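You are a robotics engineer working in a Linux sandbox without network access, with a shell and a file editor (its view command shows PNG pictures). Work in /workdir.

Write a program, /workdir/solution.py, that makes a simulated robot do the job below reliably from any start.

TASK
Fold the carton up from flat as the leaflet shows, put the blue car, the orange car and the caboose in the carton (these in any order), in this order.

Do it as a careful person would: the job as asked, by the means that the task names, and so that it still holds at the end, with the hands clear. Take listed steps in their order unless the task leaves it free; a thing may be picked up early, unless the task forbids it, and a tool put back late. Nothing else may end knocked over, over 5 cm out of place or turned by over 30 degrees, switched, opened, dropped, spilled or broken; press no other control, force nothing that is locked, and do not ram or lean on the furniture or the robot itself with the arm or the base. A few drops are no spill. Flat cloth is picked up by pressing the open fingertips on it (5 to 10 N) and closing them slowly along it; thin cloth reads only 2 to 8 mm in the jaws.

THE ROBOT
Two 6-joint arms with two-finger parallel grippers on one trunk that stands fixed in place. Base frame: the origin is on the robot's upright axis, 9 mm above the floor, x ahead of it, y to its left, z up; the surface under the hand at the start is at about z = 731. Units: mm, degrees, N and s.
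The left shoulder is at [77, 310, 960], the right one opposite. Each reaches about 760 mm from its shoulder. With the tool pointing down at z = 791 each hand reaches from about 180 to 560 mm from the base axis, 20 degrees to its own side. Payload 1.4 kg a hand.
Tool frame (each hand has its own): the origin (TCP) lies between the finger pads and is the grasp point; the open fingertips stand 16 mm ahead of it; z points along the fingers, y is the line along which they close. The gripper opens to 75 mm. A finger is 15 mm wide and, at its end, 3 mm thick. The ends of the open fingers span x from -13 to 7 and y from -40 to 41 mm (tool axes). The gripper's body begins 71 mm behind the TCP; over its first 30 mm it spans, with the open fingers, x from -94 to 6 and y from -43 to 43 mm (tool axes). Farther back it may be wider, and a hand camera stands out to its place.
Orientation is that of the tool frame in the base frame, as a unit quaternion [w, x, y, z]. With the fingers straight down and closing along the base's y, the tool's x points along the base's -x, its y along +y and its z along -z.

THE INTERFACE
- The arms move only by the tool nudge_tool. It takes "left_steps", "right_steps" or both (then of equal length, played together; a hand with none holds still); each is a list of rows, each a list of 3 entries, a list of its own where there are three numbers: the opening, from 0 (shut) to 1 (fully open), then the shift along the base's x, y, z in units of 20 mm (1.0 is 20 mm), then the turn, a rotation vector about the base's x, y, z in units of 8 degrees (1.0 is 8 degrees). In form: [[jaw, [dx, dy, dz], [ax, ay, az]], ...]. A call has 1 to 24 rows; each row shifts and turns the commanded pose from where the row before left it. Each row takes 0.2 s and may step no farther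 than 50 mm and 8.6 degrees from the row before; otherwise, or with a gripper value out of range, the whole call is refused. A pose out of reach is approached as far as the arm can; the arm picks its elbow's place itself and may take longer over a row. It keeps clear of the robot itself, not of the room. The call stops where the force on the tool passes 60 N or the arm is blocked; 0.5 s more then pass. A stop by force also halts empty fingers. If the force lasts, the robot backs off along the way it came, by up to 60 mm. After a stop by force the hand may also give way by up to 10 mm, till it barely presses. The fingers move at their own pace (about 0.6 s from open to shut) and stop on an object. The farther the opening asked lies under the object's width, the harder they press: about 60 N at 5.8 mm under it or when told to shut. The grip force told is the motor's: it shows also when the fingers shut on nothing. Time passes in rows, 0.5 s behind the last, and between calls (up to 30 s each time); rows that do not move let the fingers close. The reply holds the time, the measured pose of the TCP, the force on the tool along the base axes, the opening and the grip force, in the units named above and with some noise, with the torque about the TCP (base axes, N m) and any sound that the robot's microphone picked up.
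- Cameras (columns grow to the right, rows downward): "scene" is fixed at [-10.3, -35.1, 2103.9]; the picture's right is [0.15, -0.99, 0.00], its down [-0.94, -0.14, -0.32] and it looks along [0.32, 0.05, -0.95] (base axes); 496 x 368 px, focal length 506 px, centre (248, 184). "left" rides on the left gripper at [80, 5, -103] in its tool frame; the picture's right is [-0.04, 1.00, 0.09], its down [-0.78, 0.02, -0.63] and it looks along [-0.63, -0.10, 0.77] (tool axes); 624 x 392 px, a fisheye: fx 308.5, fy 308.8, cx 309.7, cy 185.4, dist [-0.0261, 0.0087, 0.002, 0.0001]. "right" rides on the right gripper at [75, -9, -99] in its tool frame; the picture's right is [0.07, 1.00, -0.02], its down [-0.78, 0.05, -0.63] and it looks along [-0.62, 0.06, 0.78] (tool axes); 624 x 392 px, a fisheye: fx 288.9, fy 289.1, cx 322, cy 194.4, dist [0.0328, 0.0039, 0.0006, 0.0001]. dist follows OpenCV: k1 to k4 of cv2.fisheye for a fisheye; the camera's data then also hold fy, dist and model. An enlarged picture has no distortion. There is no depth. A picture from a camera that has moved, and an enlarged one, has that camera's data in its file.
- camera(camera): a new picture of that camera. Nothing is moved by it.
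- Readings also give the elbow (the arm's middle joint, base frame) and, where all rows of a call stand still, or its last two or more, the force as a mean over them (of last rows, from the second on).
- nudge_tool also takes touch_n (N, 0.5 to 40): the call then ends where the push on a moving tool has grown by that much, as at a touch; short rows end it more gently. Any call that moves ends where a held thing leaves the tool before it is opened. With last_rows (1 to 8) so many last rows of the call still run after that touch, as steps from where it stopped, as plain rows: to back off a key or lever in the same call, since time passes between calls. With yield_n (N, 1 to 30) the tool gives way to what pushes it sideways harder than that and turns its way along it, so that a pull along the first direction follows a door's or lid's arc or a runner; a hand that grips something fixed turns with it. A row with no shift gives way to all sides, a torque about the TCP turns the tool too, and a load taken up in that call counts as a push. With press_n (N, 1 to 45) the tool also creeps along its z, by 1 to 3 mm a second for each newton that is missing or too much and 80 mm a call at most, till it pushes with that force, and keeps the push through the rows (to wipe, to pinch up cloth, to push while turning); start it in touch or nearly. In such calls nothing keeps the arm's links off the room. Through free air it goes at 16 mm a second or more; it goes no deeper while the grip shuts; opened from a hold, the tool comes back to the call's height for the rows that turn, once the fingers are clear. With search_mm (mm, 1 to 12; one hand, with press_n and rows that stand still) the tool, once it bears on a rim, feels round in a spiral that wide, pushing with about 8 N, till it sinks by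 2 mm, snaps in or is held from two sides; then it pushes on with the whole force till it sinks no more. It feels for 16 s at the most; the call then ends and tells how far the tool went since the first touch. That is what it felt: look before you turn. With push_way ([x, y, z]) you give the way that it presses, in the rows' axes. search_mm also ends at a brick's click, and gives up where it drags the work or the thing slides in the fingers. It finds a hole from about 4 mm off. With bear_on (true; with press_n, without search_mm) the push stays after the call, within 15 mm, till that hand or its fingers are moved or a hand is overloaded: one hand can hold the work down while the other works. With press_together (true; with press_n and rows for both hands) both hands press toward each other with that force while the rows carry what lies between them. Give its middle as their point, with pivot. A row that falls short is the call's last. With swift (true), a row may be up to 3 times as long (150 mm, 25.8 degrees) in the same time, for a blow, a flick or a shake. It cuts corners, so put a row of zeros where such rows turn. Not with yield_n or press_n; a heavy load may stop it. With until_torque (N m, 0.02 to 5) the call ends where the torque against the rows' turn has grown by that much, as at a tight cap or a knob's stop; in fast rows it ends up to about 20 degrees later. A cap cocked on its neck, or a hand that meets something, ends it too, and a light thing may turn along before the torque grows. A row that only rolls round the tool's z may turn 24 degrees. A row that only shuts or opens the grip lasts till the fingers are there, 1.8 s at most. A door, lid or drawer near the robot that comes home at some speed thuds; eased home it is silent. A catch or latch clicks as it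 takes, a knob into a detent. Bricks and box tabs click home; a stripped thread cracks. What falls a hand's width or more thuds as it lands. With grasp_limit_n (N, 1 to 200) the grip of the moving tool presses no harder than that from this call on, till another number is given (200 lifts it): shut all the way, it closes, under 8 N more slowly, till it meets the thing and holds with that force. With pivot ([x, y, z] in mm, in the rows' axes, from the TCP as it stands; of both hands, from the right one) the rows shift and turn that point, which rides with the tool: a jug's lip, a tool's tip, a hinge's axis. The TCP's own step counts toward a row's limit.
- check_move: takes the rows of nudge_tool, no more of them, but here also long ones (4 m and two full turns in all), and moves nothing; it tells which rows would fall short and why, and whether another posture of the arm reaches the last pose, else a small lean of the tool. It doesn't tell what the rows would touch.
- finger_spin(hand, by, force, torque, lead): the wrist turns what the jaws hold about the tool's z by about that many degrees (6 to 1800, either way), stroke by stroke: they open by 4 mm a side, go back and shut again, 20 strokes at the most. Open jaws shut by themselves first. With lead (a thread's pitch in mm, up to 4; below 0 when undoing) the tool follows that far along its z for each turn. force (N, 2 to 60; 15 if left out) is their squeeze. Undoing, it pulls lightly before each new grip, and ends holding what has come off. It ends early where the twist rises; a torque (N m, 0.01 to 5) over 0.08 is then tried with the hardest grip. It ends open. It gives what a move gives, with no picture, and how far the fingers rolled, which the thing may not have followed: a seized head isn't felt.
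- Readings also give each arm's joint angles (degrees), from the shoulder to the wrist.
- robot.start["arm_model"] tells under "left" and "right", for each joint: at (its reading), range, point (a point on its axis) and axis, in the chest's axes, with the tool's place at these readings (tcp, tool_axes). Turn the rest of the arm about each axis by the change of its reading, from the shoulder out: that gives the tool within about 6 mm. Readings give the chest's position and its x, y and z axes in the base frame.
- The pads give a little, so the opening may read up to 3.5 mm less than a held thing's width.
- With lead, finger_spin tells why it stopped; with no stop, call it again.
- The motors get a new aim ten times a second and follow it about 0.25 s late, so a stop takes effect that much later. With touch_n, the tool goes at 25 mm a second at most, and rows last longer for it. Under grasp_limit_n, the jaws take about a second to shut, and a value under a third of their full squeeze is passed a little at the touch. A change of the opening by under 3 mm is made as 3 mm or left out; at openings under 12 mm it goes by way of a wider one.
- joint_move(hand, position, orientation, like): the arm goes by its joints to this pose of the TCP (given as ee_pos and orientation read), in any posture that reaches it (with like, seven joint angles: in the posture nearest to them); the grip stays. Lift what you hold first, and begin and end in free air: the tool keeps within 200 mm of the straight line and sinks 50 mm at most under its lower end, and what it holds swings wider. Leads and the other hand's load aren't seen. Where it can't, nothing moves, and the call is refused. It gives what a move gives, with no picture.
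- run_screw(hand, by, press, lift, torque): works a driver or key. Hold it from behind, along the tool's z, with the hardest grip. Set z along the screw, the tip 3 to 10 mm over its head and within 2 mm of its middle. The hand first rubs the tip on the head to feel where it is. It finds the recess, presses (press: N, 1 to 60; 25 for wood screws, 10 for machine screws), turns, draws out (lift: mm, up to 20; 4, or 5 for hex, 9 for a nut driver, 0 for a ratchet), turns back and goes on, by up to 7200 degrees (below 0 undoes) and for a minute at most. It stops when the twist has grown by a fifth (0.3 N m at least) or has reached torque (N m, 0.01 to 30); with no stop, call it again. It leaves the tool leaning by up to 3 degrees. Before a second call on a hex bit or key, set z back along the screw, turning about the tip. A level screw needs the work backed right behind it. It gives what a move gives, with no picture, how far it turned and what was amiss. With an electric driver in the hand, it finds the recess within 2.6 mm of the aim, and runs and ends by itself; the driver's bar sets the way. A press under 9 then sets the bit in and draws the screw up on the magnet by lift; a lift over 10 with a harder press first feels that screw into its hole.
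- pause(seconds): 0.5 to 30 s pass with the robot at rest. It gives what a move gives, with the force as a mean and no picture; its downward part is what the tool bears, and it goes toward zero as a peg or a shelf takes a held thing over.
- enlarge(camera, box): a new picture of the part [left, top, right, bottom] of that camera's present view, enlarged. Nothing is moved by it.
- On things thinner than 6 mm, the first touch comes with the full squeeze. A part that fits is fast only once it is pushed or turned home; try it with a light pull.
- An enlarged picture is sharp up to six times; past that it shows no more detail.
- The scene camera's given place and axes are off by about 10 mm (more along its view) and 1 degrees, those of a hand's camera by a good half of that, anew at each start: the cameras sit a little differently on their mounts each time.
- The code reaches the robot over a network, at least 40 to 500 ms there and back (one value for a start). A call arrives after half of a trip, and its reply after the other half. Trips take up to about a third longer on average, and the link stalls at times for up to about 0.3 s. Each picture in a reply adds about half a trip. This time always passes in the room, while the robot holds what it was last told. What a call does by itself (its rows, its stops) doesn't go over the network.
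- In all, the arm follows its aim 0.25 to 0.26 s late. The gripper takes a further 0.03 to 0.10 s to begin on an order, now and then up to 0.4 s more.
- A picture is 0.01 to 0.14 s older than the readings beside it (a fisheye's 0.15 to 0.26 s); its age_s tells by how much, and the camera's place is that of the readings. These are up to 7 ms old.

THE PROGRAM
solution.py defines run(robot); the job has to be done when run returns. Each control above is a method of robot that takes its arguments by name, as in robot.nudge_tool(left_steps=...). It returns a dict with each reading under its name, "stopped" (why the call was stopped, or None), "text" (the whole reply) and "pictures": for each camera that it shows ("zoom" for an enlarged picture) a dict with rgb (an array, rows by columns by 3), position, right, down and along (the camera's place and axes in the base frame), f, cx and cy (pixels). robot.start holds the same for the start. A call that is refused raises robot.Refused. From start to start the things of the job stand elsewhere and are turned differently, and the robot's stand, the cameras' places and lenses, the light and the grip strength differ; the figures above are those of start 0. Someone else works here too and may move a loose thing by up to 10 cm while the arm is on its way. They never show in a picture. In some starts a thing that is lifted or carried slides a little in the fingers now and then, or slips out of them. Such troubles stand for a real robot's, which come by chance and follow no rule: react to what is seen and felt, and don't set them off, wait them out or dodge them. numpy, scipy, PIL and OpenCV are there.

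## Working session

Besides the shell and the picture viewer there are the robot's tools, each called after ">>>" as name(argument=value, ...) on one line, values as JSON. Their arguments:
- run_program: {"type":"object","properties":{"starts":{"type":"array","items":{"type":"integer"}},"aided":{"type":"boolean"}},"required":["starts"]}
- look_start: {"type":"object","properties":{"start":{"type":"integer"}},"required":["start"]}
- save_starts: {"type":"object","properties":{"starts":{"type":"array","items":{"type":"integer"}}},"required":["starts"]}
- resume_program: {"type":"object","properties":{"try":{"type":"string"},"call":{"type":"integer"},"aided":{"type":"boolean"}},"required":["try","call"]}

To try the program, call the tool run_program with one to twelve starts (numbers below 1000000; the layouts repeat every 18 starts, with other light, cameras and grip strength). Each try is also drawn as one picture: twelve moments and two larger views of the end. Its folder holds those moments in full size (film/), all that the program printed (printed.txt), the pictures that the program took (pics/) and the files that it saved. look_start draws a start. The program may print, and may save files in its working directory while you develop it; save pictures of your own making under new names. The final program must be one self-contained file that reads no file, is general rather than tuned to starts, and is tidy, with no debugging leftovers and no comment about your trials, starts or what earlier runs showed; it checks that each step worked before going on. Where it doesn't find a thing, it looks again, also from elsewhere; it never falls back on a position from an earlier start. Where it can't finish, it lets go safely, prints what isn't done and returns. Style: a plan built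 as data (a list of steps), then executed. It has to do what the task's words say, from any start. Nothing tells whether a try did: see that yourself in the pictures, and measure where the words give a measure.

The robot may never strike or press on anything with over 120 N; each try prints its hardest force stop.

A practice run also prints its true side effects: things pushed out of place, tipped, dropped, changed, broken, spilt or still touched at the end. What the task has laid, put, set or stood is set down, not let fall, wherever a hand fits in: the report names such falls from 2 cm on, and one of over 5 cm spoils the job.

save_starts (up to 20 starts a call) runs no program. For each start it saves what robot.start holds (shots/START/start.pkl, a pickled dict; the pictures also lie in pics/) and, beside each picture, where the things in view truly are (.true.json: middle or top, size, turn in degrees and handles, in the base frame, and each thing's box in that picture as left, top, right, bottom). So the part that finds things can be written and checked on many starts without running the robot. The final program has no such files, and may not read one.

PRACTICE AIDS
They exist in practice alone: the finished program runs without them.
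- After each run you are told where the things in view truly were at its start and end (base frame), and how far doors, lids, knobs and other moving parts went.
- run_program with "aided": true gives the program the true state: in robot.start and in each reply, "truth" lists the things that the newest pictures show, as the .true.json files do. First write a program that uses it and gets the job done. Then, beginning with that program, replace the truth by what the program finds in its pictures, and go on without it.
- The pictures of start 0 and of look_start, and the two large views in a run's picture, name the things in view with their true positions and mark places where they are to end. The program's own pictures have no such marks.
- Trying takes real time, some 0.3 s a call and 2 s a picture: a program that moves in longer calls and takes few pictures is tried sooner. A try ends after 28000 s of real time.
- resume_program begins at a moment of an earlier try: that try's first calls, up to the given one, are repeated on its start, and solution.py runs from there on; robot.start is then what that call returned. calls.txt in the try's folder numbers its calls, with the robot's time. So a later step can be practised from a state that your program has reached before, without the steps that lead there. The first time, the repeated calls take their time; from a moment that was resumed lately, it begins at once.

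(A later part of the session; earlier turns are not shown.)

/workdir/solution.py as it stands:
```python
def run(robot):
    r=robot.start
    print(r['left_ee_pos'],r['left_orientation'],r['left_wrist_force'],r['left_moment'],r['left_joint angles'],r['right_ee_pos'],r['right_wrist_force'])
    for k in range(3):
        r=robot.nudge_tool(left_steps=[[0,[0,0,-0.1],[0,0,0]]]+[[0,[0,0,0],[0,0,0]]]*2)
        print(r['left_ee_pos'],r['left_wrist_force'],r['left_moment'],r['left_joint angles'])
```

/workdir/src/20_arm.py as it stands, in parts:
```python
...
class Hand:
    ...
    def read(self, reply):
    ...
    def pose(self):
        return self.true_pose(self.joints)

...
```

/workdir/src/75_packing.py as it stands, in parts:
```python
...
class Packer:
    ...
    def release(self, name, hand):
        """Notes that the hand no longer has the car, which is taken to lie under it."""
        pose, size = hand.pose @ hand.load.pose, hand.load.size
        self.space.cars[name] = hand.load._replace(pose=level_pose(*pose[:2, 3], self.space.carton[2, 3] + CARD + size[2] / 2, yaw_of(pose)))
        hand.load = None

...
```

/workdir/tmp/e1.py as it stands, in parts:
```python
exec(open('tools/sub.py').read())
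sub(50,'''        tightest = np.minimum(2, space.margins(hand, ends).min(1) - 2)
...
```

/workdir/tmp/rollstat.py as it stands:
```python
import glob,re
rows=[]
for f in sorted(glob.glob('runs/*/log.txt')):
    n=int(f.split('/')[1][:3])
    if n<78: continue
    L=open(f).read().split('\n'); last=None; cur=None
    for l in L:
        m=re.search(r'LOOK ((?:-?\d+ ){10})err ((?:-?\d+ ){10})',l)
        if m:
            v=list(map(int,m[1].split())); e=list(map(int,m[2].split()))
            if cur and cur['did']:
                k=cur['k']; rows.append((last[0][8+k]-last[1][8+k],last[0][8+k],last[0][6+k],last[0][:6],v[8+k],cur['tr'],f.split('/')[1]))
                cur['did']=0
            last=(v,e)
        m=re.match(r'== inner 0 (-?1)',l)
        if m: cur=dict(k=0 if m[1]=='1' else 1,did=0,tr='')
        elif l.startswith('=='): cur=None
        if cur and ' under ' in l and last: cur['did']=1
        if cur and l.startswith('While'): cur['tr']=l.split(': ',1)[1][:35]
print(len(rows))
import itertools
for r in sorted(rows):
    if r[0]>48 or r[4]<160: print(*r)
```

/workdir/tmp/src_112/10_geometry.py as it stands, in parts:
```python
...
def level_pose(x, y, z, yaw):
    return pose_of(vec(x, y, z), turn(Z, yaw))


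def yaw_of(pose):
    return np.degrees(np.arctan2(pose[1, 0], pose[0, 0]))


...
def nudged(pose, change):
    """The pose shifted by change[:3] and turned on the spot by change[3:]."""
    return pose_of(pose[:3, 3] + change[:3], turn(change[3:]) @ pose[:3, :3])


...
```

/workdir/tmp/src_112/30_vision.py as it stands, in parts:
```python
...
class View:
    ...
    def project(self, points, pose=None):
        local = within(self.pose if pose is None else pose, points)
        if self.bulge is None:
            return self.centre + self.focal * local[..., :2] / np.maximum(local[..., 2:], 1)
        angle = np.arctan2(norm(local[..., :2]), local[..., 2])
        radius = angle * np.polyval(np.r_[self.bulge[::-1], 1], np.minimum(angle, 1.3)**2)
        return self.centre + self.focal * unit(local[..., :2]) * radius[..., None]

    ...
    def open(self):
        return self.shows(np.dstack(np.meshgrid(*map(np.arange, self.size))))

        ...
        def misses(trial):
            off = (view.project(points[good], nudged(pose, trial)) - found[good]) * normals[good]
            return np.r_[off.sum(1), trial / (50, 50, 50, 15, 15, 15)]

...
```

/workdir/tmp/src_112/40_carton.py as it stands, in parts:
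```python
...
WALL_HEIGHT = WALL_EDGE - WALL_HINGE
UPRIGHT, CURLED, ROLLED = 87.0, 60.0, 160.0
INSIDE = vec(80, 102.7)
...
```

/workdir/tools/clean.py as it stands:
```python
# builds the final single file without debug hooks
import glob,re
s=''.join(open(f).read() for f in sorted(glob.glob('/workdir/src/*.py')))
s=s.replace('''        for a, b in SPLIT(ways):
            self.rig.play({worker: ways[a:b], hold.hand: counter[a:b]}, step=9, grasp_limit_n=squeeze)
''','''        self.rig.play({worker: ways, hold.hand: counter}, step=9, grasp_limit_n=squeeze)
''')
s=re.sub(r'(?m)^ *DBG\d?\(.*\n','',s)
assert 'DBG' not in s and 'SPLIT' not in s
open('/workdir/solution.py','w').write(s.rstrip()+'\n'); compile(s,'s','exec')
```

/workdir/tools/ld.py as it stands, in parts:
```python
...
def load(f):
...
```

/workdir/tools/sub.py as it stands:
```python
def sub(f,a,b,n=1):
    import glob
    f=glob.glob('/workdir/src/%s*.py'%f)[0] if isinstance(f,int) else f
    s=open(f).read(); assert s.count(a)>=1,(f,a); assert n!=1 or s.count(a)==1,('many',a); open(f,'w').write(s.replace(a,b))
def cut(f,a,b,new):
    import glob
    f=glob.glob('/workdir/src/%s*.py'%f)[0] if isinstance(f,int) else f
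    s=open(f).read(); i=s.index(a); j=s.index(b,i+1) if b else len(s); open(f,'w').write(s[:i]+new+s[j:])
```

```bash
cd /workdir; sed -i 's/last\[0\]\[8+k\]-last\[1\]\[8+k\],last\[0\]\[8+k\],last\[0\]\[6+k\]/last[0][8+k]+last[1][8+k],last[0][8+k],last[0][7-k]/' tmp/rollstat.py; sed -i 's/r\[0\]>48/r[0]>57/' tmp/rollstat.py; echo "seen true outer walls/ears -> after"; python3 tmp/rollstat.py
```

```text
seen true outer walls/ears -> after
98
32 33 40 [73, 71, 84, 77, 80, 78] 107 a pose was out of reach 097_start38
32 34 34 [72, 59, 81, 80, 79, 81] 103  091_start37
34 35 37 [73, 75, 84, 80, 79, 84] 106  097_start45
34 37 31 [72, 57, 80, 79, 80, 82] 103  091_start39
36 38 41 [74, 57, 83, 81, 82, 80] 106  099_start49
37 37 37 [72, 58, 84, 78, 79, 84] 106  097_start45
39 37 35 [87, 91, 82, 88, 90, 90] 116 stopped in row 15 (right hand): the 108_start101
39 39 30 [73, 72, 80, 79, 81, 82] 61 something props the inner wall up 091_start39
43 43 22 [86, 87, 80, 77, 90, 90] 43 stopped in row 10 (right hand): the 099_start36
52 54 11 [87, 89, 90, 90, 65, 76] 61 something props the inner wall up 112_start148
53 60 48 [88, 90, 90, 90, 85, 87] 117 stopped in row 11 (left hand): the  112_start148
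61 59 51 [72, 72, 80, 78, 80, 82] 59 the inner wall doesn't tip over 091_start39
63 60 50 [87, 90, 90, 90, 86, 88] 60 the inner wall doesn't tip over 112_start148
63 61 53 [72, 73, 80, 79, 80, 74] 60 the inner wall doesn't tip over 091_start39
64 61 50 [87, 91, 90, 90, 86, 89] 60 the inner wall doesn't tip over 112_start148
70 70 9 [73, 72, 87, 76, 63, 63] 69  082_start21
72 74 6 [88, 91, 90, 90, 80, 80] 179  091_start50
74 72 8 [88, 90, 90, 90, 81, 79] 71  082_start21
81 80 25 [88, 90, 90, 90, 81, 86] 179  112_start166
84 82 13 [88, 90, 90, 90, 72, 82] 80 something props the inner wall up 112_start166
91 100 50 [87, 90, 90, 90, 85, 88] 179  095_start39
93 93 52 [73, 80, 86, 76, 63, 63] 90 something props the inner wall up 082_start21
97 98 51 [73, 73, 84, 76, 62, 63] 93 something props the inner wall up 082_start21
98 105 48 [77, 75, 84, 80, 81, 82] 179  097_start45
101 97 46 [72, 72, 87, 75, 65, 72] 92 something props the inner wall up 082_start21
102 103 52 [73, 72, 80, 79, 81, 82] 100 something props the inner wall up 095_start39
104 104 41 [72, 72, 80, 78, 80, 74] 100 something props the inner wall up 091_start39
104 106 52 [76, 74, 83, 80, 82, 84] 105  097_start45
104 179 4 [89, 88, 90, 90, 114, 114] 182  091_start50
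105 105 50 [87, 87, 90, 90, 85, 85] 179  097_start45
106 105 49 [87, 89, 90, 90, 85, 87] 179  099_start49
106 106 44 [87, 90, 84, 88, 90, 90] 179  091_start37
107 106 48 [87, 90, 85, 87, 90, 90] 179  097_start38
121 116 51 [87, 90, 86, 88, 90, 90] 179  108_start101
121 118 51 [88, 90, 90, 90, 86, 87] 179  112_start148
124 182 45 [88, 88, 90, 90, 107, 107] 181  091_start50
135 179 90 [89, 89, 90, 90, 90, 90] 179 stopped in row 2 (right hand): the  108_start115
```

```bash
cd /workdir; grep -n "CURLED" src/*.py | cut -c1-170; sed -i 's/UPRIGHT, CURLED, ROLLED = 87.0, 60.0, 160.0/UPRIGHT, CURLED, ROLLED = 87.0, 68.0, 160.0/' src/40_carton.py; python3 tools/clean.py; wc solution.py; grep -n -i -E "trial|earlier|debug|truth|open\(|print\(|todo|\bruns?\b" solution.py | cut -c1-170; python3 -m pyflakes solution.py 2>&1 | head; awk 'length>140' solution.py | wc -l; sed -n 238,330p src/70_folding.py
```

```text
src/40_carton.py:8:UPRIGHT, CURLED, ROLLED = 87.0, 60.0, 160.0
src/70_folding.py:224:            over = catching_flap(frame, *stance, upright) if curl > CURLED else mounting_flap(frame, *stance)
src/70_folding.py:226:            cost = abs(lean) / 2 + tilt + 38 + abs(y) / 5 + 4 * (curl > CURLED) * max(0, 98 - curl + tilt)
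src/70_folding.py:231:        if leaning and curl < CURLED:
src/70_folding.py:272:        ranked, yielding = [], [panel for inner in INNERS if self.space.folds[inner] < CURLED for panel in side_flap(inner)]
src/80_job.py:36:        return any(self.space.folds[inner] > CURLED for inner in INNERS)
src/80_job.py:52:        return self.space.folds[inner] < CURLED or is_rolled(inner, self.space.folds)
  2471  15657 129131 solution.py
231:    """One arm: what it reads, what it was told, and how its readings differ from the truth."""
340:        """Runs rows and keeps track of the commands. A stop resets those of both arms; the push that is left then tells them."""
449:    def open(self):
555:        def misses(trial):
556:            off = (view.project(points[good], nudged(pose, trial)) - found[good]) * normals[good]
557:            return np.r_[off.sum(1), trial / (50, 50, 50, 15, 15, 15)]
812:        self.open = view.open()
912:        def adopt(trial):
913:            self.carton = start @ level_pose(*trial[:2], 0, trial[2])
914:            self.folds = dict(zip(self.folds, angles + trial[3:3 + len(angles)]))
915:            self.set_slips(trial[3 + len(angles):].reshape(-1, 6))
918:        def misses(trial):
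919:            poses = adopt(trial)
972:def footprint(car):
1004:    return np.array([colour - 0.7 * foreign - 0.2 * neutral, 0.8 * grey - foreign - 0.2, np.ones_like(grey)]) * view.open()
1477:                views = self.look_round(hand, footprint(car), (200, 280), [car.pose[:3, 3]], car.pose[:3, 1:2])
2183:                outline = footprint(placed._replace(size=placed.size + 12))
2437:            print("While trying to %s: %s" % (step.text, trouble))
2461:            print("Not done: %s (%d of %d left)" % (step.text, len(self.open_parts(step)), len(step.parts)))
2464:def run(robot):
2470:        print("Can't go on: %s" % trouble)
python3.13: No module named pyflakes
1
        """The fingers come astride a side wall that is rolled in, but whose tabs haven't found their slots."""
        frame, options = self.space.carton @ facing(inner), []
        for hand, y, yaw, lean, _ in self.stances((-25, 0, 25), [0]):
            ways = closing_up(frame, y, yaw, lean)
            descent = [astride(frame, y, yaw, lean, 0, 40, height, 15) for height in (88, 30)]
            options.append(Option(abs(lean) / 2 + abs(y) / 5, hand, descent + ways))
        return self.with_pin(self.space.rank(options, self.space.standing(whole_side(inner)), enough=8), [])

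    def presses(self, inner):
        """The ends of the shut fingers lie across the top of a side wall."""
        frame, options = self.space.carton @ facing(inner), []
        for hand, y, yaw, askew, lean, tilt in product(
                self.rig.hands, (-40, 0, 40), (0, 180), (-40, -20, 0, 20, 40), range(-30, 31, 10), (-10, 0, 10)):
            on_top = way(frame, vec(-INSIDE[1] - 2, y, WALL_HEIGHT + 4), across_crease(yaw + askew, lean, tilt), 0)
            cost = abs(askew) / 5 + abs(lean) / 4 + abs(tilt) + abs(y) / 20
            options.append(Option(cost, hand, [shifted(on_top, 30 * Z), on_top, pushing(on_top, TIP, -HOLD_FORCE * Z)]))
        return [best(self.space.rank(options, self.space.standing(whole_side(inner))))]

    def in_the_way(self, moving, without=()):
        return np.vstack([self.space.standing(without)] + [carry(self.space.carton, points) for points in moving])

    def pins(self, hand, moving):
        """The shut fingers press the floor down, clear of the card that is to move."""
        options = []
        for x, y, yaw, ahead, left in product(
                (-40, -15, 15, 40), (-25, 0, 25, 50, 75), (-60, -30, 0, 30, 60), (-10, 0, 12, 24, 36), (0, 12, 24, 36)):
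            rotation = downward(yaw, ahead, -hand.side * left)
            pressed = way(self.space.carton, vec(x, hand.side * y, CARD), rotation, 0, force=-HOLD_FORCE * Z)
            options.append(Option(np.hypot(ahead, left) / 2 + np.hypot(x, y) / 10 + abs(yaw) / 30, hand, [pressed]))
        return [option._replace(ways=[shifted(option.ways[0], rise * Z) for rise in (12, 0)] + option.ways)
                for option in self.space.rank(options, self.in_the_way(moving), enough=10)]

    def clamps(self, hand, walls, moving=()):
        """The fingers close round one of the walls, which sets it upright, and press the floor down at its foot."""
        ranked, yielding = [], [panel for inner in INNERS if self.space.folds[inner] < CURLED for panel in side_flap(inner)]
        for wall in walls:
            frame, start, options = self.space.carton @ facing(wall), min(self.space.folds[wall], UPRIGHT), []
            stages = [(30 * cos(start), z, 68) for z in (80, 11)]
            stages += [(36 * cos(angle), 11 + 50 * (sin(angle) - sin(start)), 5 + 56 * cos(angle))
                       for angle in np.linspace(start, 90, 4)] + [(0, 12, 5), (0, CARD, 5)]
            for y, yaw, lean in product(range(-75, 76, 15), (90, -90), range(-40, 41, 10)):
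                rotation = across_crease(yaw, lean)
                ways = [way(frame, vec(-WALL_HINGE - out, y, z), rotation, jaw, pad(rotation, 0, 1)) for out, z, jaw in stages]
                options.append(Option(abs(lean) / 2 + abs(y) / 20, hand, ways + [pushing(ways[-1], TIP, -22 * Z)], wall))
            ranked += self.space.rank(options, self.in_the_way(moving, [wall] + yielding), enough=10)
        return ranked

    def haul(self, place, grips):
        """The best of the grips on a wall that can take the carton to the place."""
        options = []
        for grip in grips:
            held = np.linalg.inv(self.space.carton) @ shifted(grip.ways[-3], 5 * Z).pose
            path = [Way(pose @ held, 0) for pose in poses_between(self.space.carton, place, 5)]
            free = path[-1]._replace(jaw=grip.ways[0].jaw)
            options.append(Option(grip.cost, grip.hand, path + [free, shifted(free, 65 * Z)], grip))
        return best(self.space.rank(options))

    def places(self):
        """Places on the board to which the carton can slide past the cars, those that suit both arms first."""
        space, options = self.space, []
        rim, corners, outside = rim_points(space.folds, space.folds), flat_corners(FLOOR), space.without(space.packed()).cars
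        flaps = [inner.y * y for inner in INNERS for y in (200, 225) if not is_rolled(inner, space.folds)]
        rim = np.vstack([rim, *product((-40, 0, 40), flaps, [CARD])])

        def room(pose):
            return np.min([beside(car, carry(pose, rim)) for car in outside.values()], initial=60)

        least = min(room(space.carton) - 2, 12)
        for x, y, yaw in product(range(-60, 61, 15), range(-160, 161, 20), range(-24, 25, 6)):
            pose = level_pose(*carry(space.board, vec(x, y, 0))[:2], space.carton[2, 3], yaw)
            on_board = np.abs(within(space.board, carry(pose, corners))[:, 0]).max() < BOARD_HALF[0]
            if on_board and within(space.board, carry(pose, rim))[:, 0].max() < 180 and room(pose) > least:
                if min(map(room, poses_between(space.carton, pose, 7))) > least:
                    options.append(Option(awkwardness(pose) + (60 - room(pose)) / 8, None, None, pose))
        return sorted(options, key=cost_of)

    def effort(self, plan, panel):
        try:
            return plan(panel)[0].cost
        except NoRoom:
            return np.inf

    def better_place(self, plan, panel, effort):
        """The haul to a place where the panel is clearly easier to fold, or None."""
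        space, here, hauls = self.space, self.space.carton, []
        grips = sorted((grip for hand in self.rig.hands for grip in self.clamps(hand, space.handles())), key=cost_of)[:80]
        places, place = self.places() if grips else [], here
        for _ in range(16):
            places = [other for other in places if norm(change_between(place, other.choice) * (1, 1, 0, 0, 0, 3)) > 30]
            if not places or (hauls and best(hauls).cost < EASY - 8):
                break
            place = places[0].choice
            try:
```

```bash
cd /workdir; grep -n "\bguess\b" src/30_vision.py src/45_tracking.py | head; sed -i 's/\btrial\b/change/g' src/30_vision.py src/45_tracking.py; sed -n '/^def fit_camera/,/^def find_f/p' src/30_vision.py; sed -n '/def refine/,/def measure/p' src/45_tracking.py; awk 'length>140' src/*.py
```

```text
def fit_camera(view, points, tangents, pose, reaches):
    """The camera's pose that lays an outline on the picture's edges, its covariance and the share that fits."""
    change = np.zeros(6)
    for reach in reaches:
        found, normals, good = snap_to_edges(view, view.paleness(), points, tangents, nudged(pose, change), reach)

        def misses(change):
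            off = (view.project(points[good], nudged(pose, change)) - found[good]) * normals[good]
            return np.r_[off.sum(1), change / (50, 50, 50, 15, 15, 15)]

        fit = least_squares(misses, change, loss="cauchy", f_scale=max(0.4, reach / 5))
        change = fit.x
    pose = nudged(pose, change)
    share = (np.abs(fit.fun[:-6]) < 1).sum() / max(view.shows(view.project(points, pose)).sum(), 100)
    return pose, np.linalg.inv(fit.jac.T @ fit.jac + 1e-6 * np.eye(6)), share


def find_fingertips(views, expected):
    def refine(self, reaches, leeway):
        """Fits the carton's place and folds (known to about leeway mm and degrees) and the hands' slips to the edges."""
        self.folds.update(self.held_square())
        start, angles = self.carton, vec(*self.folds.values())
        play = [0.3 if panel in self.held_square() else leeway for panel in self.folds]
        spread = np.r_[leeway, leeway, leeway / 3, play, np.tile((4, 4, 3, 0.7, 0.7, 0.7), len(self.pictures))]
        values = np.r_[np.zeros(3 + len(angles)), self.slips.ravel()]

        def adopt(change):
            self.carton = start @ level_pose(*change[:2], 0, change[2])
            self.folds = dict(zip(self.folds, angles + change[3:3 + len(angles)]))
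            self.set_slips(change[3 + len(angles):].reshape(-1, 6))
            return self.carton @ panel_poses(self.folds)

        def misses(change):
            poses = adopt(change)
            return np.concatenate([((view.project(folded(rims, poses)[0]) - found) * normals).sum(1)
                                   for view, rims, found, normals in pairs])

        for reach in reaches:
            pairs, poses = [], adopt(values)
            for picture in self.pictures:
                view, rims = picture.view, picture.expected(self.carton, self.folds)[0]
                found, normals, good = snap_to_edges(view, picture.image, *folded(rims, poses)[:2], view.pose, reach)
                pairs.append((view, rims[good], found[good], normals[good]))
            values = robust_fit(misses, values, spread, max(0.7, reach / 3))
        adopt(values)

    def held_square(self):
        """The creases that the rolled side walls hold at their final angles."""
        rolled = [inner for inner in INNERS if is_rolled(inner, self.folds)]
        panels = sum(map(whole_side, rolled), WALLS if len(rolled) == 2 else [])
        return {panel: 179.0 if panel in INNERS else 89.5 for panel in panels}

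    def measure(self, wide):
        self.space.cars[name] = hand.load._replace(pose=level_pose(*pose[:2, 3], self.space.carton[2, 3] + CARD + size[2] / 2, yaw_of(pose)))
```

```bash
cd /workdir; cat > tmp/ed.py <<'EOF'
exec(open('tools/sub.py').read())
sub(30,'''        def misses(change):
            off = (view.project(points[good], nudged(pose, change)) - found[good]) * normals[good]
            return np.r_[off.sum(1), change / (50''','''        def misses(guess):
            off = (view.project(points[good], nudged(pose, guess)) - found[good]) * normals[good]
            return np.r_[off.sum(1), guess / (50''')
sub(75,'''        pose, size = hand.pose @ hand.load.pose, hand.load.size
        self.space.cars[name] = hand.load._replace(pose=level_pose(*pose[:2, 3], self.space.carton[2, 3] + CARD + size[2] / 2, yaw_of(pose)))
''','''        pose, height = hand.pose @ hand.load.pose, self.space.carton[2, 3] + CARD + hand.load.size[2] / 2
        self.space.cars[name] = hand.load._replace(pose=level_pose(*pose[:2, 3], height, yaw_of(pose)))
''')
EOF
python3 tmp/ed.py; diff <(cat tmp/src_112/*.py) <(cat src/*.py) | grep '^[<>]' | cut -c1-150; python3 tools/clean.py; python3 -c "import solution"; cp solution.py tmp/clean_115.py; cp -r src tmp/src_115
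```

```text
>         self.moment = 1000 * vec(*reply[self.name + "_moment"])
>     def commands(self, ways):
>         return forward(self.solve(ways)[1], self.side)[0]
> 
<         poses = {hand: [hand.command, *forward(hand.solve(ways)[1], hand.side)[0]] for hand, ways in paths.items()}
>         poses = {hand: [hand.command, *hand.commands(ways)] for hand, ways in paths.items()}
<         """Runs rows. A stop lets both arms go slack; a row that falls short ends the call, but leaves them pushing."""
>         """Runs rows and keeps track of the commands. A stop resets those of both arms; the push that is left then tells them."""
<                 hand.command = hand.reading
>                 hand.command, = hand.commands([hand.here._replace(wrench=-np.r_[hand.force, hand.moment])])
<         def misses(trial):
<             off = (view.project(points[good], nudged(pose, trial)) - found[good]) * normals[good]
<             return np.r_[off.sum(1), trial / (50, 50, 50, 15, 15, 15)]
>         def misses(guess):
>             off = (view.project(points[good], nudged(pose, guess)) - found[good]) * normals[good]
>             return np.r_[off.sum(1), guess / (50, 50, 50, 15, 15, 15)]
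< UPRIGHT, CURLED, ROLLED = 87.0, 60.0, 160.0
> UPRIGHT, CURLED, ROLLED = 87.0, 68.0, 160.0
<         def adopt(trial):
<             self.carton = start @ level_pose(*trial[:2], 0, trial[2])
<             self.folds = dict(zip(self.folds, angles + trial[3:3 + len(angles)]))
<             self.set_slips(trial[3 + len(angles):].reshape(-1, 6))
>         def adopt(change):
>             self.carton = start @ level_pose(*change[:2], 0, change[2])
>             self.folds = dict(zip(self.folds, angles + change[3:3 + len(angles)]))
>             self.set_slips(change[3 + len(angles):].reshape(-1, 6))
<         def misses(trial):
<             poses = adopt(trial)
>         def misses(change):
>             poses = adopt(change)
<         pose, size = hand.pose @ hand.load.pose, hand.load.size
<         self.space.cars[name] = hand.load._replace(pose=level_pose(*pose[:2, 3], self.space.carton[2, 3] + CARD + size[2] / 2, yaw_of(pose)))
>         pose, height = hand.pose @ hand.load.pose, self.space.carton[2, 3] + CARD + hand.load.size[2] / 2
>         self.space.cars[name] = hand.load._replace(pose=level_pose(*pose[:2, 3], height, yaw_of(pose)))
```

>>> run_program(starts=[200,201,202,203,204,205,206,207,208,209,210,211])

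```text
start 200: the program ran to its end; ended at 1356 s after 644 calls; force stops 0; side effects: none; picture: runs/115_start200/film.png
truly, at the start (base frame, mm): carton middle [350.0, 186.0, 746.0], turned -71.0 degrees; blue car middle [420.0, -76.0, 769.0], turned -148.0 degrees; carton inside top [353.0, 188.0, 748.0], turned -71.0 degrees; orange car middle [550.0, -147.0, 770.0], turned -179.0 degrees; caboose middle [273.0, 508.0, 772.0], turned 123.0 degrees; carton left wall top middle [293.0, 353.0, 746.0], turned to 0.0 degrees (shut 90.0, open 0.0); carton left outer wall middle [304.0, 321.0, 746.0], turned to -0.0 degrees (shut 90.0, open 0.0); carton right front ear middle [291.0, 14.0, 746.0], turned to 0.0 degrees (shut 90.0, open 0.0); carton left inner wall middle [283.0, 384.0, 746.0], turned to 0.0 degrees (shut 90.0, open 0.0); carton left back ear middle [408.0, 359.0, 746.0], turned to -0.0 degrees (shut 90.0, open 0.0); carton left front ear middle [198.0, 288.0, 746.0], turned to -0.0 degrees (shut 90.0, open 0.0); carton right wall top middle [406.0, 20.0, 746.0], turned to 0.0 degrees (shut 90.0, open 0.0); carton right inner wall middle [417.0, -11.0, 746.0], turned to 0.0 degrees (shut 90.0, open 0.0); carton right outer wall middle [395.0, 52.0, 746.0], turned to 0.0 degrees (shut 90.0, open 0.0); stock box kit board middle [347.0, 184.0, 740.0], turned -75.0 degrees; carton front wall middle [243.0, 150.0, 746.0], turned to -0.0 degrees (shut 90.0, open 0.0)
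truly, at the end (base frame, mm): carton middle [362.0, 154.0, 746.0], turned -109.0 degrees; blue car middle [414.0, 147.0, 772.0], turned -113.0 degrees; carton inside top [366.0, 152.0, 748.0], turned -109.0 degrees; orange car middle [358.0, 144.0, 773.0], turned -109.0 degrees; caboose middle [308.0, 161.0, 775.0], turned 64.0 degrees; carton left wall top middle [398.0, 255.0, 807.0], turned to 90.6 degrees (shut 90.0, open 0.0); carton left front ear middle [356.0, 270.0, 776.0], turned to 89.7 degrees (shut 90.0, open 0.0); carton left outer wall middle [399.0, 259.0, 777.0], turned to 89.5 degrees (shut 90.0, open 0.0); carton left inner wall middle [397.0, 252.0, 777.0], turned to 88.7 degrees (shut 90.0, open 0.0); carton front wall middle [285.0, 181.0, 777.0], turned to 89.1 degrees (shut 90.0, open 0.0); carton left back ear middle [440.0, 241.0, 776.0], turned to 89.7 degrees (shut 90.0, open 0.0); stock box kit board middle [346.0, 184.0, 740.0], turned -75.0 degrees; carton back wall middle [440.0, 127.0, 777.0], turned to 89.3 degrees (shut 90.0, open 0.0); carton right wall top middle [327.0, 52.0, 808.0], turned to 89.5 degrees (shut 90.0, open 0.0); carton right inner wall middle [328.0, 56.0, 777.0], turned to 89.8 degrees (shut 90.0, open 0.0); carton right outer wall middle [326.0, 49.0, 777.0], turned to 89.5 degrees (shut 90.0, open 0.0)
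truly, parts that move: carton left wall top turns from 90 (shut) to 0 (open) degrees: 0 at the start, 0 to 99.5 on the way, 90.6 at the end; carton left outer wall turns from 90 (shut) to 0 (open) degrees: -0 at the start, -0 to 90.8 on the way, 89.5 at the end; carton right front ear turns from 90 (shut) to 0 (open) degrees: 0 at the start, -5.2 to 90 on the way, 89.7 at the end; carton left inner wall turns from 90 (shut) to 0 (open) degrees: 0 at the start, 0 to 113 on the way, 88.7 at the end; carton left back ear turns from 90 (shut) to 0 (open) degrees: -0 at the start, -1 to 124.4 on the way, 89.7 at the end; carton left front ear turns from 90 (shut) to 0 (open) degrees: -0 at the start, -5.2 to 109 on the way, 89.7 at the end; carton right wall top turns from 90 (shut) to 0 (open) degrees: 0 at the start, -0.1 to 99.9 on the way, 89.5 at the end; carton right inner wall turns from 90 (shut) to 0 (open) degrees: 0 at the start, 0 to 115.8 on the way, 89.8 at the end

start 201: the program ran to its end; ended at 1279 s after 655 calls; force stops 0; side effects: none; picture: runs/115_start201/film.png
truly, at the start (base frame, mm): carton middle [477.0, 129.0, 744.0], turned -65.0 degrees; blue car middle [599.0, -104.0, 767.0], turned -152.0 degrees; carton inside top [481.0, 130.0, 746.0], turned -65.0 degrees; orange car middle [638.0, -293.0, 751.0], turned 0.0 degrees; caboose middle [451.0, 430.0, 768.0], turned 173.0 degrees; carton right front ear middle [438.0, -49.0, 744.0], turned to 0.0 degrees (shut 90.0, open 0.0); carton front wall middle [376.0, 82.0, 744.0], turned to -0.0 degrees (shut 90.0, open 0.0); carton right outer wall middle [537.0, 0.0, 744.0], turned to 0.0 degrees (shut 90.0, open 0.0); carton right wall top middle [551.0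, -30.0, 744.0], turned to -0.0 degrees (shut 90.0, open 0.0); carton right inner wall middle [565.0, -61.0, 744.0], turned to -0.0 degrees (shut 90.0, open 0.0); carton left inner wall middle [389.0, 318.0, 744.0], turned to -0.0 degrees (shut 90.0, open 0.0); stock box kit board middle [472.0, 127.0, 738.0], turned -75.0 degrees; carton left wall top middle [403.0, 288.0, 744.0], turned to -0.0 degrees (shut 90.0, open 0.0); orange car first wheelset middle [581.0, -273.0, 751.0], turned to 0.3 degrees (shut 0.0, open 360.0); carton left front ear middle [316.0, 213.0, 744.0], turned to 0.0 degrees (shut 90.0, open 0.0); orange car second wheelset middle [600.0, -273.0, 751.0], turned to 56.8 degrees (shut 0.0, open 360.0)
truly, at the end (base frame, mm): carton middle [434.0, 93.0, 744.0], turned -89.0 degrees; blue car middle [439.0, 108.0, 770.0], turned -88.0 degrees; carton inside top [438.0, 93.0, 746.0], turned -89.0 degrees; orange car middle [391.0, 92.0, 763.0], turned 90.0 degrees; caboose middle [487.0, 108.0, 771.0], turned 89.0 degrees; carton left wall top middle [433.0, 201.0, 805.0], turned to 94.1 degrees (shut 90.0, open 0.0); carton left outer wall middle [433.0, 204.0, 775.0], turned to 89.6 degrees (shut 90.0, open 0.0); carton left inner wall middle [433.0, 197.0, 775.0], turned to 85.3 degrees (shut 90.0, open 0.0); orange car fourth wheelset middle [371.0, 149.0, 763.0], turned to -6.9 degrees (shut 0.0, open 360.0); orange car third wheelset middle [371.0, 130.0, 763.0], turned to -0.0 degrees (shut 0.0, open 360.0); carton front wall middle [352.0, 92.0, 775.0], turned to 89.3 degrees (shut 90.0, open 0.0); orange car second wheelset middle [371.0, 53.0, 763.0], turned to 56.8 degrees (shut 0.0, open 360.0); stock box kit board middle [473.0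, 127.0, 738.0], turned -75.0 degrees; orange car first wheelset middle [372.0, 34.0, 763.0], turned to 0.3 degrees (shut 0.0, open 360.0); carton back wall middle [516.0, 94.0, 775.0], turned to 89.1 degrees (shut 90.0, open 0.0); carton right wall top middle [436.0, -15.0, 805.0], turned to 90.7 degrees (shut 90.0, open 0.0)
truly, parts that move: carton right front ear turns from 90 (shut) to 0 (open) degrees: 0 at the start, -1.5 to 98.1 on the way, 89.7 at the end; carton front wall turns from 90 (shut) to 0 (open) degrees: -0 at the start, -0 to 102.9 on the way, 89.3 at the end; carton right outer wall turns from 90 (shut) to 0 (open) degrees: 0 at the start, 0 to 90.4 on the way, 89.5 at the end; carton right wall top turns from 90 (shut) to 0 (open) degrees: -0 at the start, -0.1 to 100 on the way, 90.7 at the end; carton right inner wall turns from 90 (shut) to 0 (open) degrees: -0 at the start, -2.8 to 110.4 on the way, 88.6 at the end; carton left inner wall turns from 90 (shut) to 0 (open) degrees: -0 at the start, -0.3 to 110.7 on the way, 85.3 at the end; carton left wall top turns from 90 (shut) to 0 (open) degrees: -0 at the start, -0.5 to 99.5 on the way, 94.1 at the end; orange car first wheelset turns from 0 (shut) to 360 (open) degrees: 0.3 at the start, 0.3 to 0.3 on the way, 0.3 at the end
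While trying to put the cars in the carton: a pose was out of reach
While trying to put the cars in the carton: the hands have no room for it
While trying to put the cars in the carton: the hands have no room for it

start 202: the program ran to its end; ended at 1450 s after 707 calls; force stops 0; side effects: none; picture: runs/115_start202/film.png
truly, at the start (base frame, mm): carton middle [268.0, 178.0, 746.0], turned -59.0 degrees; blue car middle [423.0, -67.0, 769.0], turned -108.0 degrees; carton inside top [272.0, 180.0, 747.0], turned -59.0 degrees; orange car middle [394.0, -191.0, 770.0], turned -169.0 degrees; caboose middle [209.0, 483.0, 770.0], turned -151.0 degrees; carton right front ear middle [247.0, -3.0, 746.0], turned to 0.0 degrees (shut 90.0, open 0.0); carton right outer wall middle [341.0, 56.0, 746.0], turned to 0.0 degrees (shut 90.0, open 0.0); carton right wall top middle [358.0, 27.0, 746.0], turned to 0.0 degrees (shut 90.0, open 0.0); carton right inner wall middle [375.0, -1.0, 746.0], turned to 0.0 degrees (shut 90.0, open 0.0); carton front wall middle [172.0, 120.0, 746.0], turned to 0.0 degrees (shut 90.0, open 0.0); stock box kit board middle [266.0, 177.0, 740.0], turned -59.0 degrees; carton right back ear middle [437.0, 111.0, 746.0], turned to 0.1 degrees (shut 90.0, open 0.0); carton back wall middle [364.0, 235.0, 746.0], turned to 0.0 degrees (shut 90.0, open 0.0); carton left back ear middle [289.0, 359.0, 746.0], turned to 0.0 degrees (shut 90.0, open 0.0); carton left outer wall middle [195.0, 299.0, 746.0], turned to 0.0 degrees (shut 90.0, open 0.0); carton left wall top middle [178.0, 328.0, 746.0], turned to -0.0 degrees (shut 90.0, open 0.0)
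truly, at the end (base frame, mm): carton middle [349.0, 58.0, 746.0], turned -88.0 degrees; blue car middle [400.0, 67.0, 772.0], turned -88.0 degrees; carton inside top [353.0, 58.0, 747.0], turned -88.0 degrees; orange car middle [295.0, 81.0, 773.0], turned -90.0 degrees; caboose middle [347.0, 57.0, 773.0], turned 92.0 degrees; carton left wall top middle [346.0, 165.0, 806.0], turned to 92.8 degrees (shut 90.0, open 0.0); carton left outer wall middle [346.0, 169.0, 776.0], turned to 89.6 degrees (shut 90.0, open 0.0); carton left inner wall middle [346.0, 161.0, 776.0], turned to 86.5 degrees (shut 90.0, open 0.0); stock box kit board middle [266.0, 177.0, 740.0], turned -59.0 degrees; carton right wall top middle [352.0, -50.0, 807.0], turned to 89.6 degrees (shut 90.0, open 0.0); carton right front ear middle [307.0, -51.0, 775.0], turned to 89.7 degrees (shut 90.0, open 0.0); carton right outer wall middle [352.0, -53.0, 776.0], turned to 89.5 degrees (shut 90.0, open 0.0); carton right inner wall middle [352.0, -46.0, 777.0], turned to 89.7 degrees (shut 90.0, open 0.0); carton right back ear middle [396.0, -49.0, 775.0], turned to 89.7 degrees (shut 90.0, open 0.0); carton front wall middle [267.0, 55.0, 776.0], turned to 89.0 degrees (shut 90.0, open 0.0); stock box leaflet middle [591.0, 262.0, 868.0], turned -65.0 degrees
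truly, parts that move: carton right front ear turns from 90 (shut) to 0 (open) degrees: 0 at the start, -2.8 to 102.4 on the way, 89.7 at the end; carton right outer wall turns from 90 (shut) to 0 (open) degrees: 0 at the start, 0 to 90.4 on the way, 89.5 at the end; carton right wall top turns from 90 (shut) to 0 (open) degrees: 0 at the start, 0 to 100 on the way, 89.6 at the end; carton right inner wall turns from 90 (shut) to 0 (open) degrees: 0 at the start, -2.1 to 111 on the way, 89.7 at the end; carton front wall turns from 90 (shut) to 0 (open) degrees: 0 at the start, 0 to 108.9 on the way, 89 at the end; carton right back ear turns from 90 (shut) to 0 (open) degrees: 0.1 at the start, -6.1 to 104.1 on the way, 89.7 at the end; carton back wall turns from 90 (shut) to 0 (open) degrees: 0 at the start, 0 to 104.8 on the way, 89.3 at the end; carton left back ear turns from 90 (shut) to 0 (open) degrees: 0 at the start, -6.1 to 104.9 on the way, 89.7 at the end

start 203: the program ran to its end; ended at 1302 s after 656 calls; force stops 0; side effects: none; picture: runs/115_start203/film.png
truly, at the start (base frame, mm): carton middle [340.0, 102.0, 748.0], turned -78.0 degrees; blue car middle [335.0, -260.0, 771.0], turned -85.0 degrees; carton inside top [344.0, 103.0, 750.0], turned -78.0 degrees; orange car middle [496.0, -282.0, 769.0], turned 163.0 degrees; caboose middle [325.0, 433.0, 772.0], turned -107.0 degrees; stock box kit board middle [342.0, 100.0, 742.0], turned -79.0 degrees; carton left outer wall middle [312.0, 241.0, 748.0], turned to 0.0 degrees (shut 90.0, open 0.0); carton front wall middle [230.0, 79.0, 748.0], turned to 0.0 degrees (shut 90.0, open 0.0); carton left front ear middle [203.0, 221.0, 748.0], turned to 0.0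 degrees (shut 90.0, open 0.0); carton left wall top middle [305.0, 274.0, 748.0], turned to 0.0 degrees (shut 90.0, open 0.0); carton back wall middle [450.0, 124.0, 748.0], turned to 0.0 degrees (shut 90.0, open 0.0); carton left inner wall middle [299.0, 306.0, 748.0], turned to 0.0 degrees (shut 90.0, open 0.0); carton right front ear middle [261.0, -62.0, 748.0], turned to 0.0 degrees (shut 90.0, open 0.0); carton left back ear middle [420.0, 266.0, 748.0], turned to 0.0 degrees (shut 90.0, open 0.0); carton right outer wall middle [368.0, -37.0, 748.0], turned to 0.0 degrees (shut 90.0, open 0.0); carton right wall top middle [375.0, -70.0, 748.0], turned to 0.0 degrees (shut 90.0, open 0.0)
truly, at the end (base frame, mm): carton middle [384.0, 69.0, 748.0], turned -83.0 degrees; blue car middle [335.0, 64.0, 774.0], turned -84.0 degrees; carton inside top [388.0, 70.0, 750.0], turned -83.0 degrees; orange car middle [383.0, 80.0, 775.0], turned -87.0 degrees; caboose middle [438.0, 92.0, 775.0], turned 94.0 degrees; carton left wall top middle [370.0, 176.0, 809.0], turned to 92.2 degrees (shut 90.0, open 0.0); carton left outer wall middle [370.0, 179.0, 779.0], turned to 89.6 degrees (shut 90.0, open 0.0); carton left inner wall middle [371.0, 172.0, 779.0], turned to 87.1 degrees (shut 90.0, open 0.0); stock box kit board middle [342.0, 101.0, 742.0], turned -79.0 degrees; carton front wall middle [303.0, 59.0, 779.0], turned to 89.4 degrees (shut 90.0, open 0.0); carton back wall middle [465.0, 79.0, 779.0], turned to 89.2 degrees (shut 90.0, open 0.0); carton right wall top middle [397.0, -38.0, 809.0], turned to 91.6 degrees (shut 90.0, open 0.0); carton right outer wall middle [398.0, -41.0, 779.0], turned to 89.5 degrees (shut 90.0, open 0.0); carton right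 inner wall middle [397.0, -34.0, 779.0], turned to 87.7 degrees (shut 90.0, open 0.0)
truly, parts that move: carton left outer wall turns from 90 (shut) to 0 (open) degrees: 0 at the start, 0 to 90.4 on the way, 89.6 at the end; carton front wall turns from 90 (shut) to 0 (open) degrees: 0 at the start, 0 to 93.7 on the way, 89.4 at the end; carton left front ear turns from 90 (shut) to 0 (open) degrees: 0 at the start, -3.1 to 90 on the way, 89.7 at the end; carton left wall top turns from 90 (shut) to 0 (open) degrees: 0 at the start, 0 to 99.7 on the way, 92.2 at the end; carton back wall turns from 90 (shut) to 0 (open) degrees: 0 at the start, 0 to 98.1 on the way, 89.2 at the end; carton left inner wall turns from 90 (shut) to 0 (open) degrees: 0 at the start, 0 to 107.2 on the way, 87.1 at the end; carton right front ear turns from 90 (shut) to 0 (open) degrees: 0 at the start, -3.1 to 91.8 on the way, 89.7 at the end; carton left back ear turns from 90 (shut) to 0 (open) degrees: 0 at the start, -1 to 90 on the way, 89.7 at the end

start 204: the program ran to its end; ended at 1553 s after 667 calls; force stops 1, the hardest at 68 N; side effects: none; picture: runs/115_start204/film.png
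truly, at the start (base frame, mm): carton middle [317.0, 74.0, 758.0], turned -93.0 degrees; blue car middle [414.0, -189.0, 781.0], turned -164.0 degrees; carton inside top [321.0, 74.0, 759.0], turned -93.0 degrees; orange car middle [340.0, -328.0, 778.0], turned 137.0 degrees; caboose middle [287.0, 415.0, 781.0], turned -91.0 degrees; carton right wall top middle [309.0, -101.0, 758.0], turned to 0.0 degrees (shut 90.0, open 0.0); carton right outer wall middle [310.0, -67.0, 758.0], turned to 0.0 degrees (shut 90.0, open 0.0); carton right inner wall middle [307.0, -135.0, 758.0], turned to 0.0 degrees (shut 90.0, open 0.0); stock box kit board middle [317.0, 74.0, 752.0], turned -93.0 degrees; carton left outer wall middle [323.0, 215.0, 758.0], turned to 0.0 degrees (shut 90.0, open 0.0); carton right back ear middle [421.0, -76.0, 758.0], turned to 0.0 degrees (shut 90.0, open 0.0); carton front wall middle [205.0, 79.0, 758.0], turned to 0.0 degrees (shut 90.0, open 0.0); carton left wall top middle [325.0, 249.0, 758.0], turned to 0.0 degrees (shut 90.0, open 0.0); carton right front ear middle [199.0, -65.0, 758.0], turned to 0.0 degrees (shut 90.0, open 0.0); carton back wall middle [429.0, 69.0, 758.0], turned to 0.0 degrees (shut 90.0, open 0.0); carton left front ear middle [213.0, 223.0, 758.0], turned to 0.0 degrees (shut 90.0, open 0.0)
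truly, at the end (base frame, mm): carton middle [385.0, 140.0, 758.0], turned -87.0 degrees; blue car middle [330.0, 143.0, 784.0], turned -93.0 degrees; carton inside top [389.0, 140.0, 759.0], turned -87.0 degrees; orange car middle [380.0, 145.0, 785.0], turned -91.0 degrees; caboose middle [432.0, 154.0, 784.0], turned -87.0 degrees; carton left wall top middle [380.0, 247.0, 818.0], turned to 94.8 degrees (shut 90.0, open 0.0); carton left outer wall middle [380.0, 251.0, 788.0], turned to 89.6 degrees (shut 90.0, open 0.0); carton left inner wall middle [380.0, 243.0, 788.0], turned to 84.5 degrees (shut 90.0, open 0.0); carton front wall middle [304.0, 136.0, 788.0], turned to 89.4 degrees (shut 90.0, open 0.0); carton back wall middle [467.0, 144.0, 788.0], turned to 89.2 degrees (shut 90.0, open 0.0); stock box kit board middle [317.0, 74.0, 752.0], turned -93.0 degrees; carton right wall top middle [391.0, 32.0, 819.0], turned to 91.1 degrees (shut 90.0, open 0.0); carton right front ear middle [346.0, 30.0, 787.0], turned to 89.7 degrees (shut 90.0, open 0.0); carton right inner wall middle [391.0, 36.0, 788.0], turned to 88.2 degrees (shut 90.0, open 0.0); carton right outer wall middle [391.0, 29.0, 788.0], turned to 89.5 degrees (shut 90.0, open 0.0)
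truly, parts that move: carton right wall top turns from 90 (shut) to 0 (open) degrees: 0 at the start, 0 to 99.6 on the way, 91.1 at the end; carton right outer wall turns from 90 (shut) to 0 (open) degrees: 0 at the start, 0 to 90.4 on the way, 89.5 at the end; carton right inner wall turns from 90 (shut) to 0 (open) degrees: 0 at the start, -2.6 to 107.3 on the way, 88.2 at the end; carton left outer wall turns from 90 (shut) to 0 (open) degrees: 0 at the start, 0 to 90.4 on the way, 89.6 at the end; carton right back ear turns from 90 (shut) to 0 (open) degrees: 0 at the start, -1.6 to 108.5 on the way, 89.7 at the end; carton front wall turns from 90 (shut) to 0 (open) degrees: 0 at the start, 0 to 94.6 on the way, 89.4 at the end; carton left wall top turns from 90 (shut) to 0 (open) degrees: 0 at the start, 0 to 100 on the way, 94.8 at the end; carton right front ear turns from 90 (shut) to 0 (open) degrees: 0 at the start, -7 to 92.2 on the way, 89.7 at the end

start 205: the program ran to its end; ended at 1310 s after 605 calls; force stops 0; side effects: none; picture: runs/115_start205/film.png
truly, at the start (base frame, mm): carton middle [374.0, 164.0, 757.0], turned -85.0 degrees; blue car middle [480.0, -115.0, 780.0], turned 42.0 degrees; carton inside top [378.0, 165.0, 759.0], turned -85.0 degrees; orange car middle [344.0, -164.0, 781.0], turned 82.0 degrees; caboose middle [494.0, 480.0, 781.0], turned -152.0 degrees; carton left wall top middle [360.0, 339.0, 757.0], turned to 0.0 degrees (shut 90.0, open 0.0); carton left outer wall middle [362.0, 305.0, 757.0], turned to -0.0 degrees (shut 90.0, open 0.0); carton right front ear middle [275.0, 11.0, 757.0], turned to 0.0 degrees (shut 90.0, open 0.0); carton left inner wall middle [357.0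, 372.0, 757.0], turned to 0.0 degrees (shut 90.0, open 0.0); carton left front ear middle [252.0, 299.0, 757.0], turned to -0.0 degrees (shut 90.0, open 0.0); orange car fourth wheelset middle [352.0, -107.0, 761.0], turned to -0.0 degrees (shut 0.0, open 360.0); carton right wall top middle [388.0, -11.0, 757.0], turned to 0.0 degrees (shut 90.0, open 0.0); carton right inner wall middle [391.0, -44.0, 757.0], turned to 0.0 degrees (shut 90.0, open 0.0); carton right outer wall middle [386.0, 23.0, 757.0], turned to 0.0 degrees (shut 90.0, open 0.0); carton left back ear middle [473.0, 317.0, 757.0], turned to -0.0 degrees (shut 90.0, open 0.0); stock box kit board middle [372.0, 167.0, 751.0], turned -89.0 degrees
truly, at the end (base frame, mm): carton middle [399.0, 152.0, 757.0], turned -91.0 degrees; blue car middle [351.0, 153.0, 783.0], turned 91.0 degrees; carton inside top [403.0, 152.0, 759.0], turned -91.0 degrees; orange car middle [396.0, 130.0, 784.0], turned 87.0 degrees; caboose middle [444.0, 165.0, 784.0], turned -91.0 degrees; carton left wall top middle [402.0, 259.0, 818.0], turned to 91.1 degrees (shut 90.0, open 0.0); carton left outer wall middle [402.0, 263.0, 788.0], turned to 89.5 degrees (shut 90.0, open 0.0); carton left inner wall middle [402.0, 256.0, 788.0], turned to 88.3 degrees (shut 90.0, open 0.0); carton front wall middle [317.0, 154.0, 788.0], turned to 89.2 degrees (shut 90.0, open 0.0); stock box kit board middle [372.0, 168.0, 751.0], turned -89.0 degrees; carton back wall middle [481.0, 150.0, 788.0], turned to 89.0 degrees (shut 90.0, open 0.0); carton right wall top middle [396.0, 44.0, 818.0], turned to 90.2 degrees (shut 90.0, open 0.0); carton right front ear middle [352.0, 45.0, 787.0], turned to 89.7 degrees (shut 90.0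, open 0.0); carton right inner wall middle [396.0, 48.0, 788.0], turned to 89.1 degrees (shut 90.0, open 0.0); carton right outer wall middle [396.0, 41.0, 788.0], turned to 89.5 degrees (shut 90.0, open 0.0)
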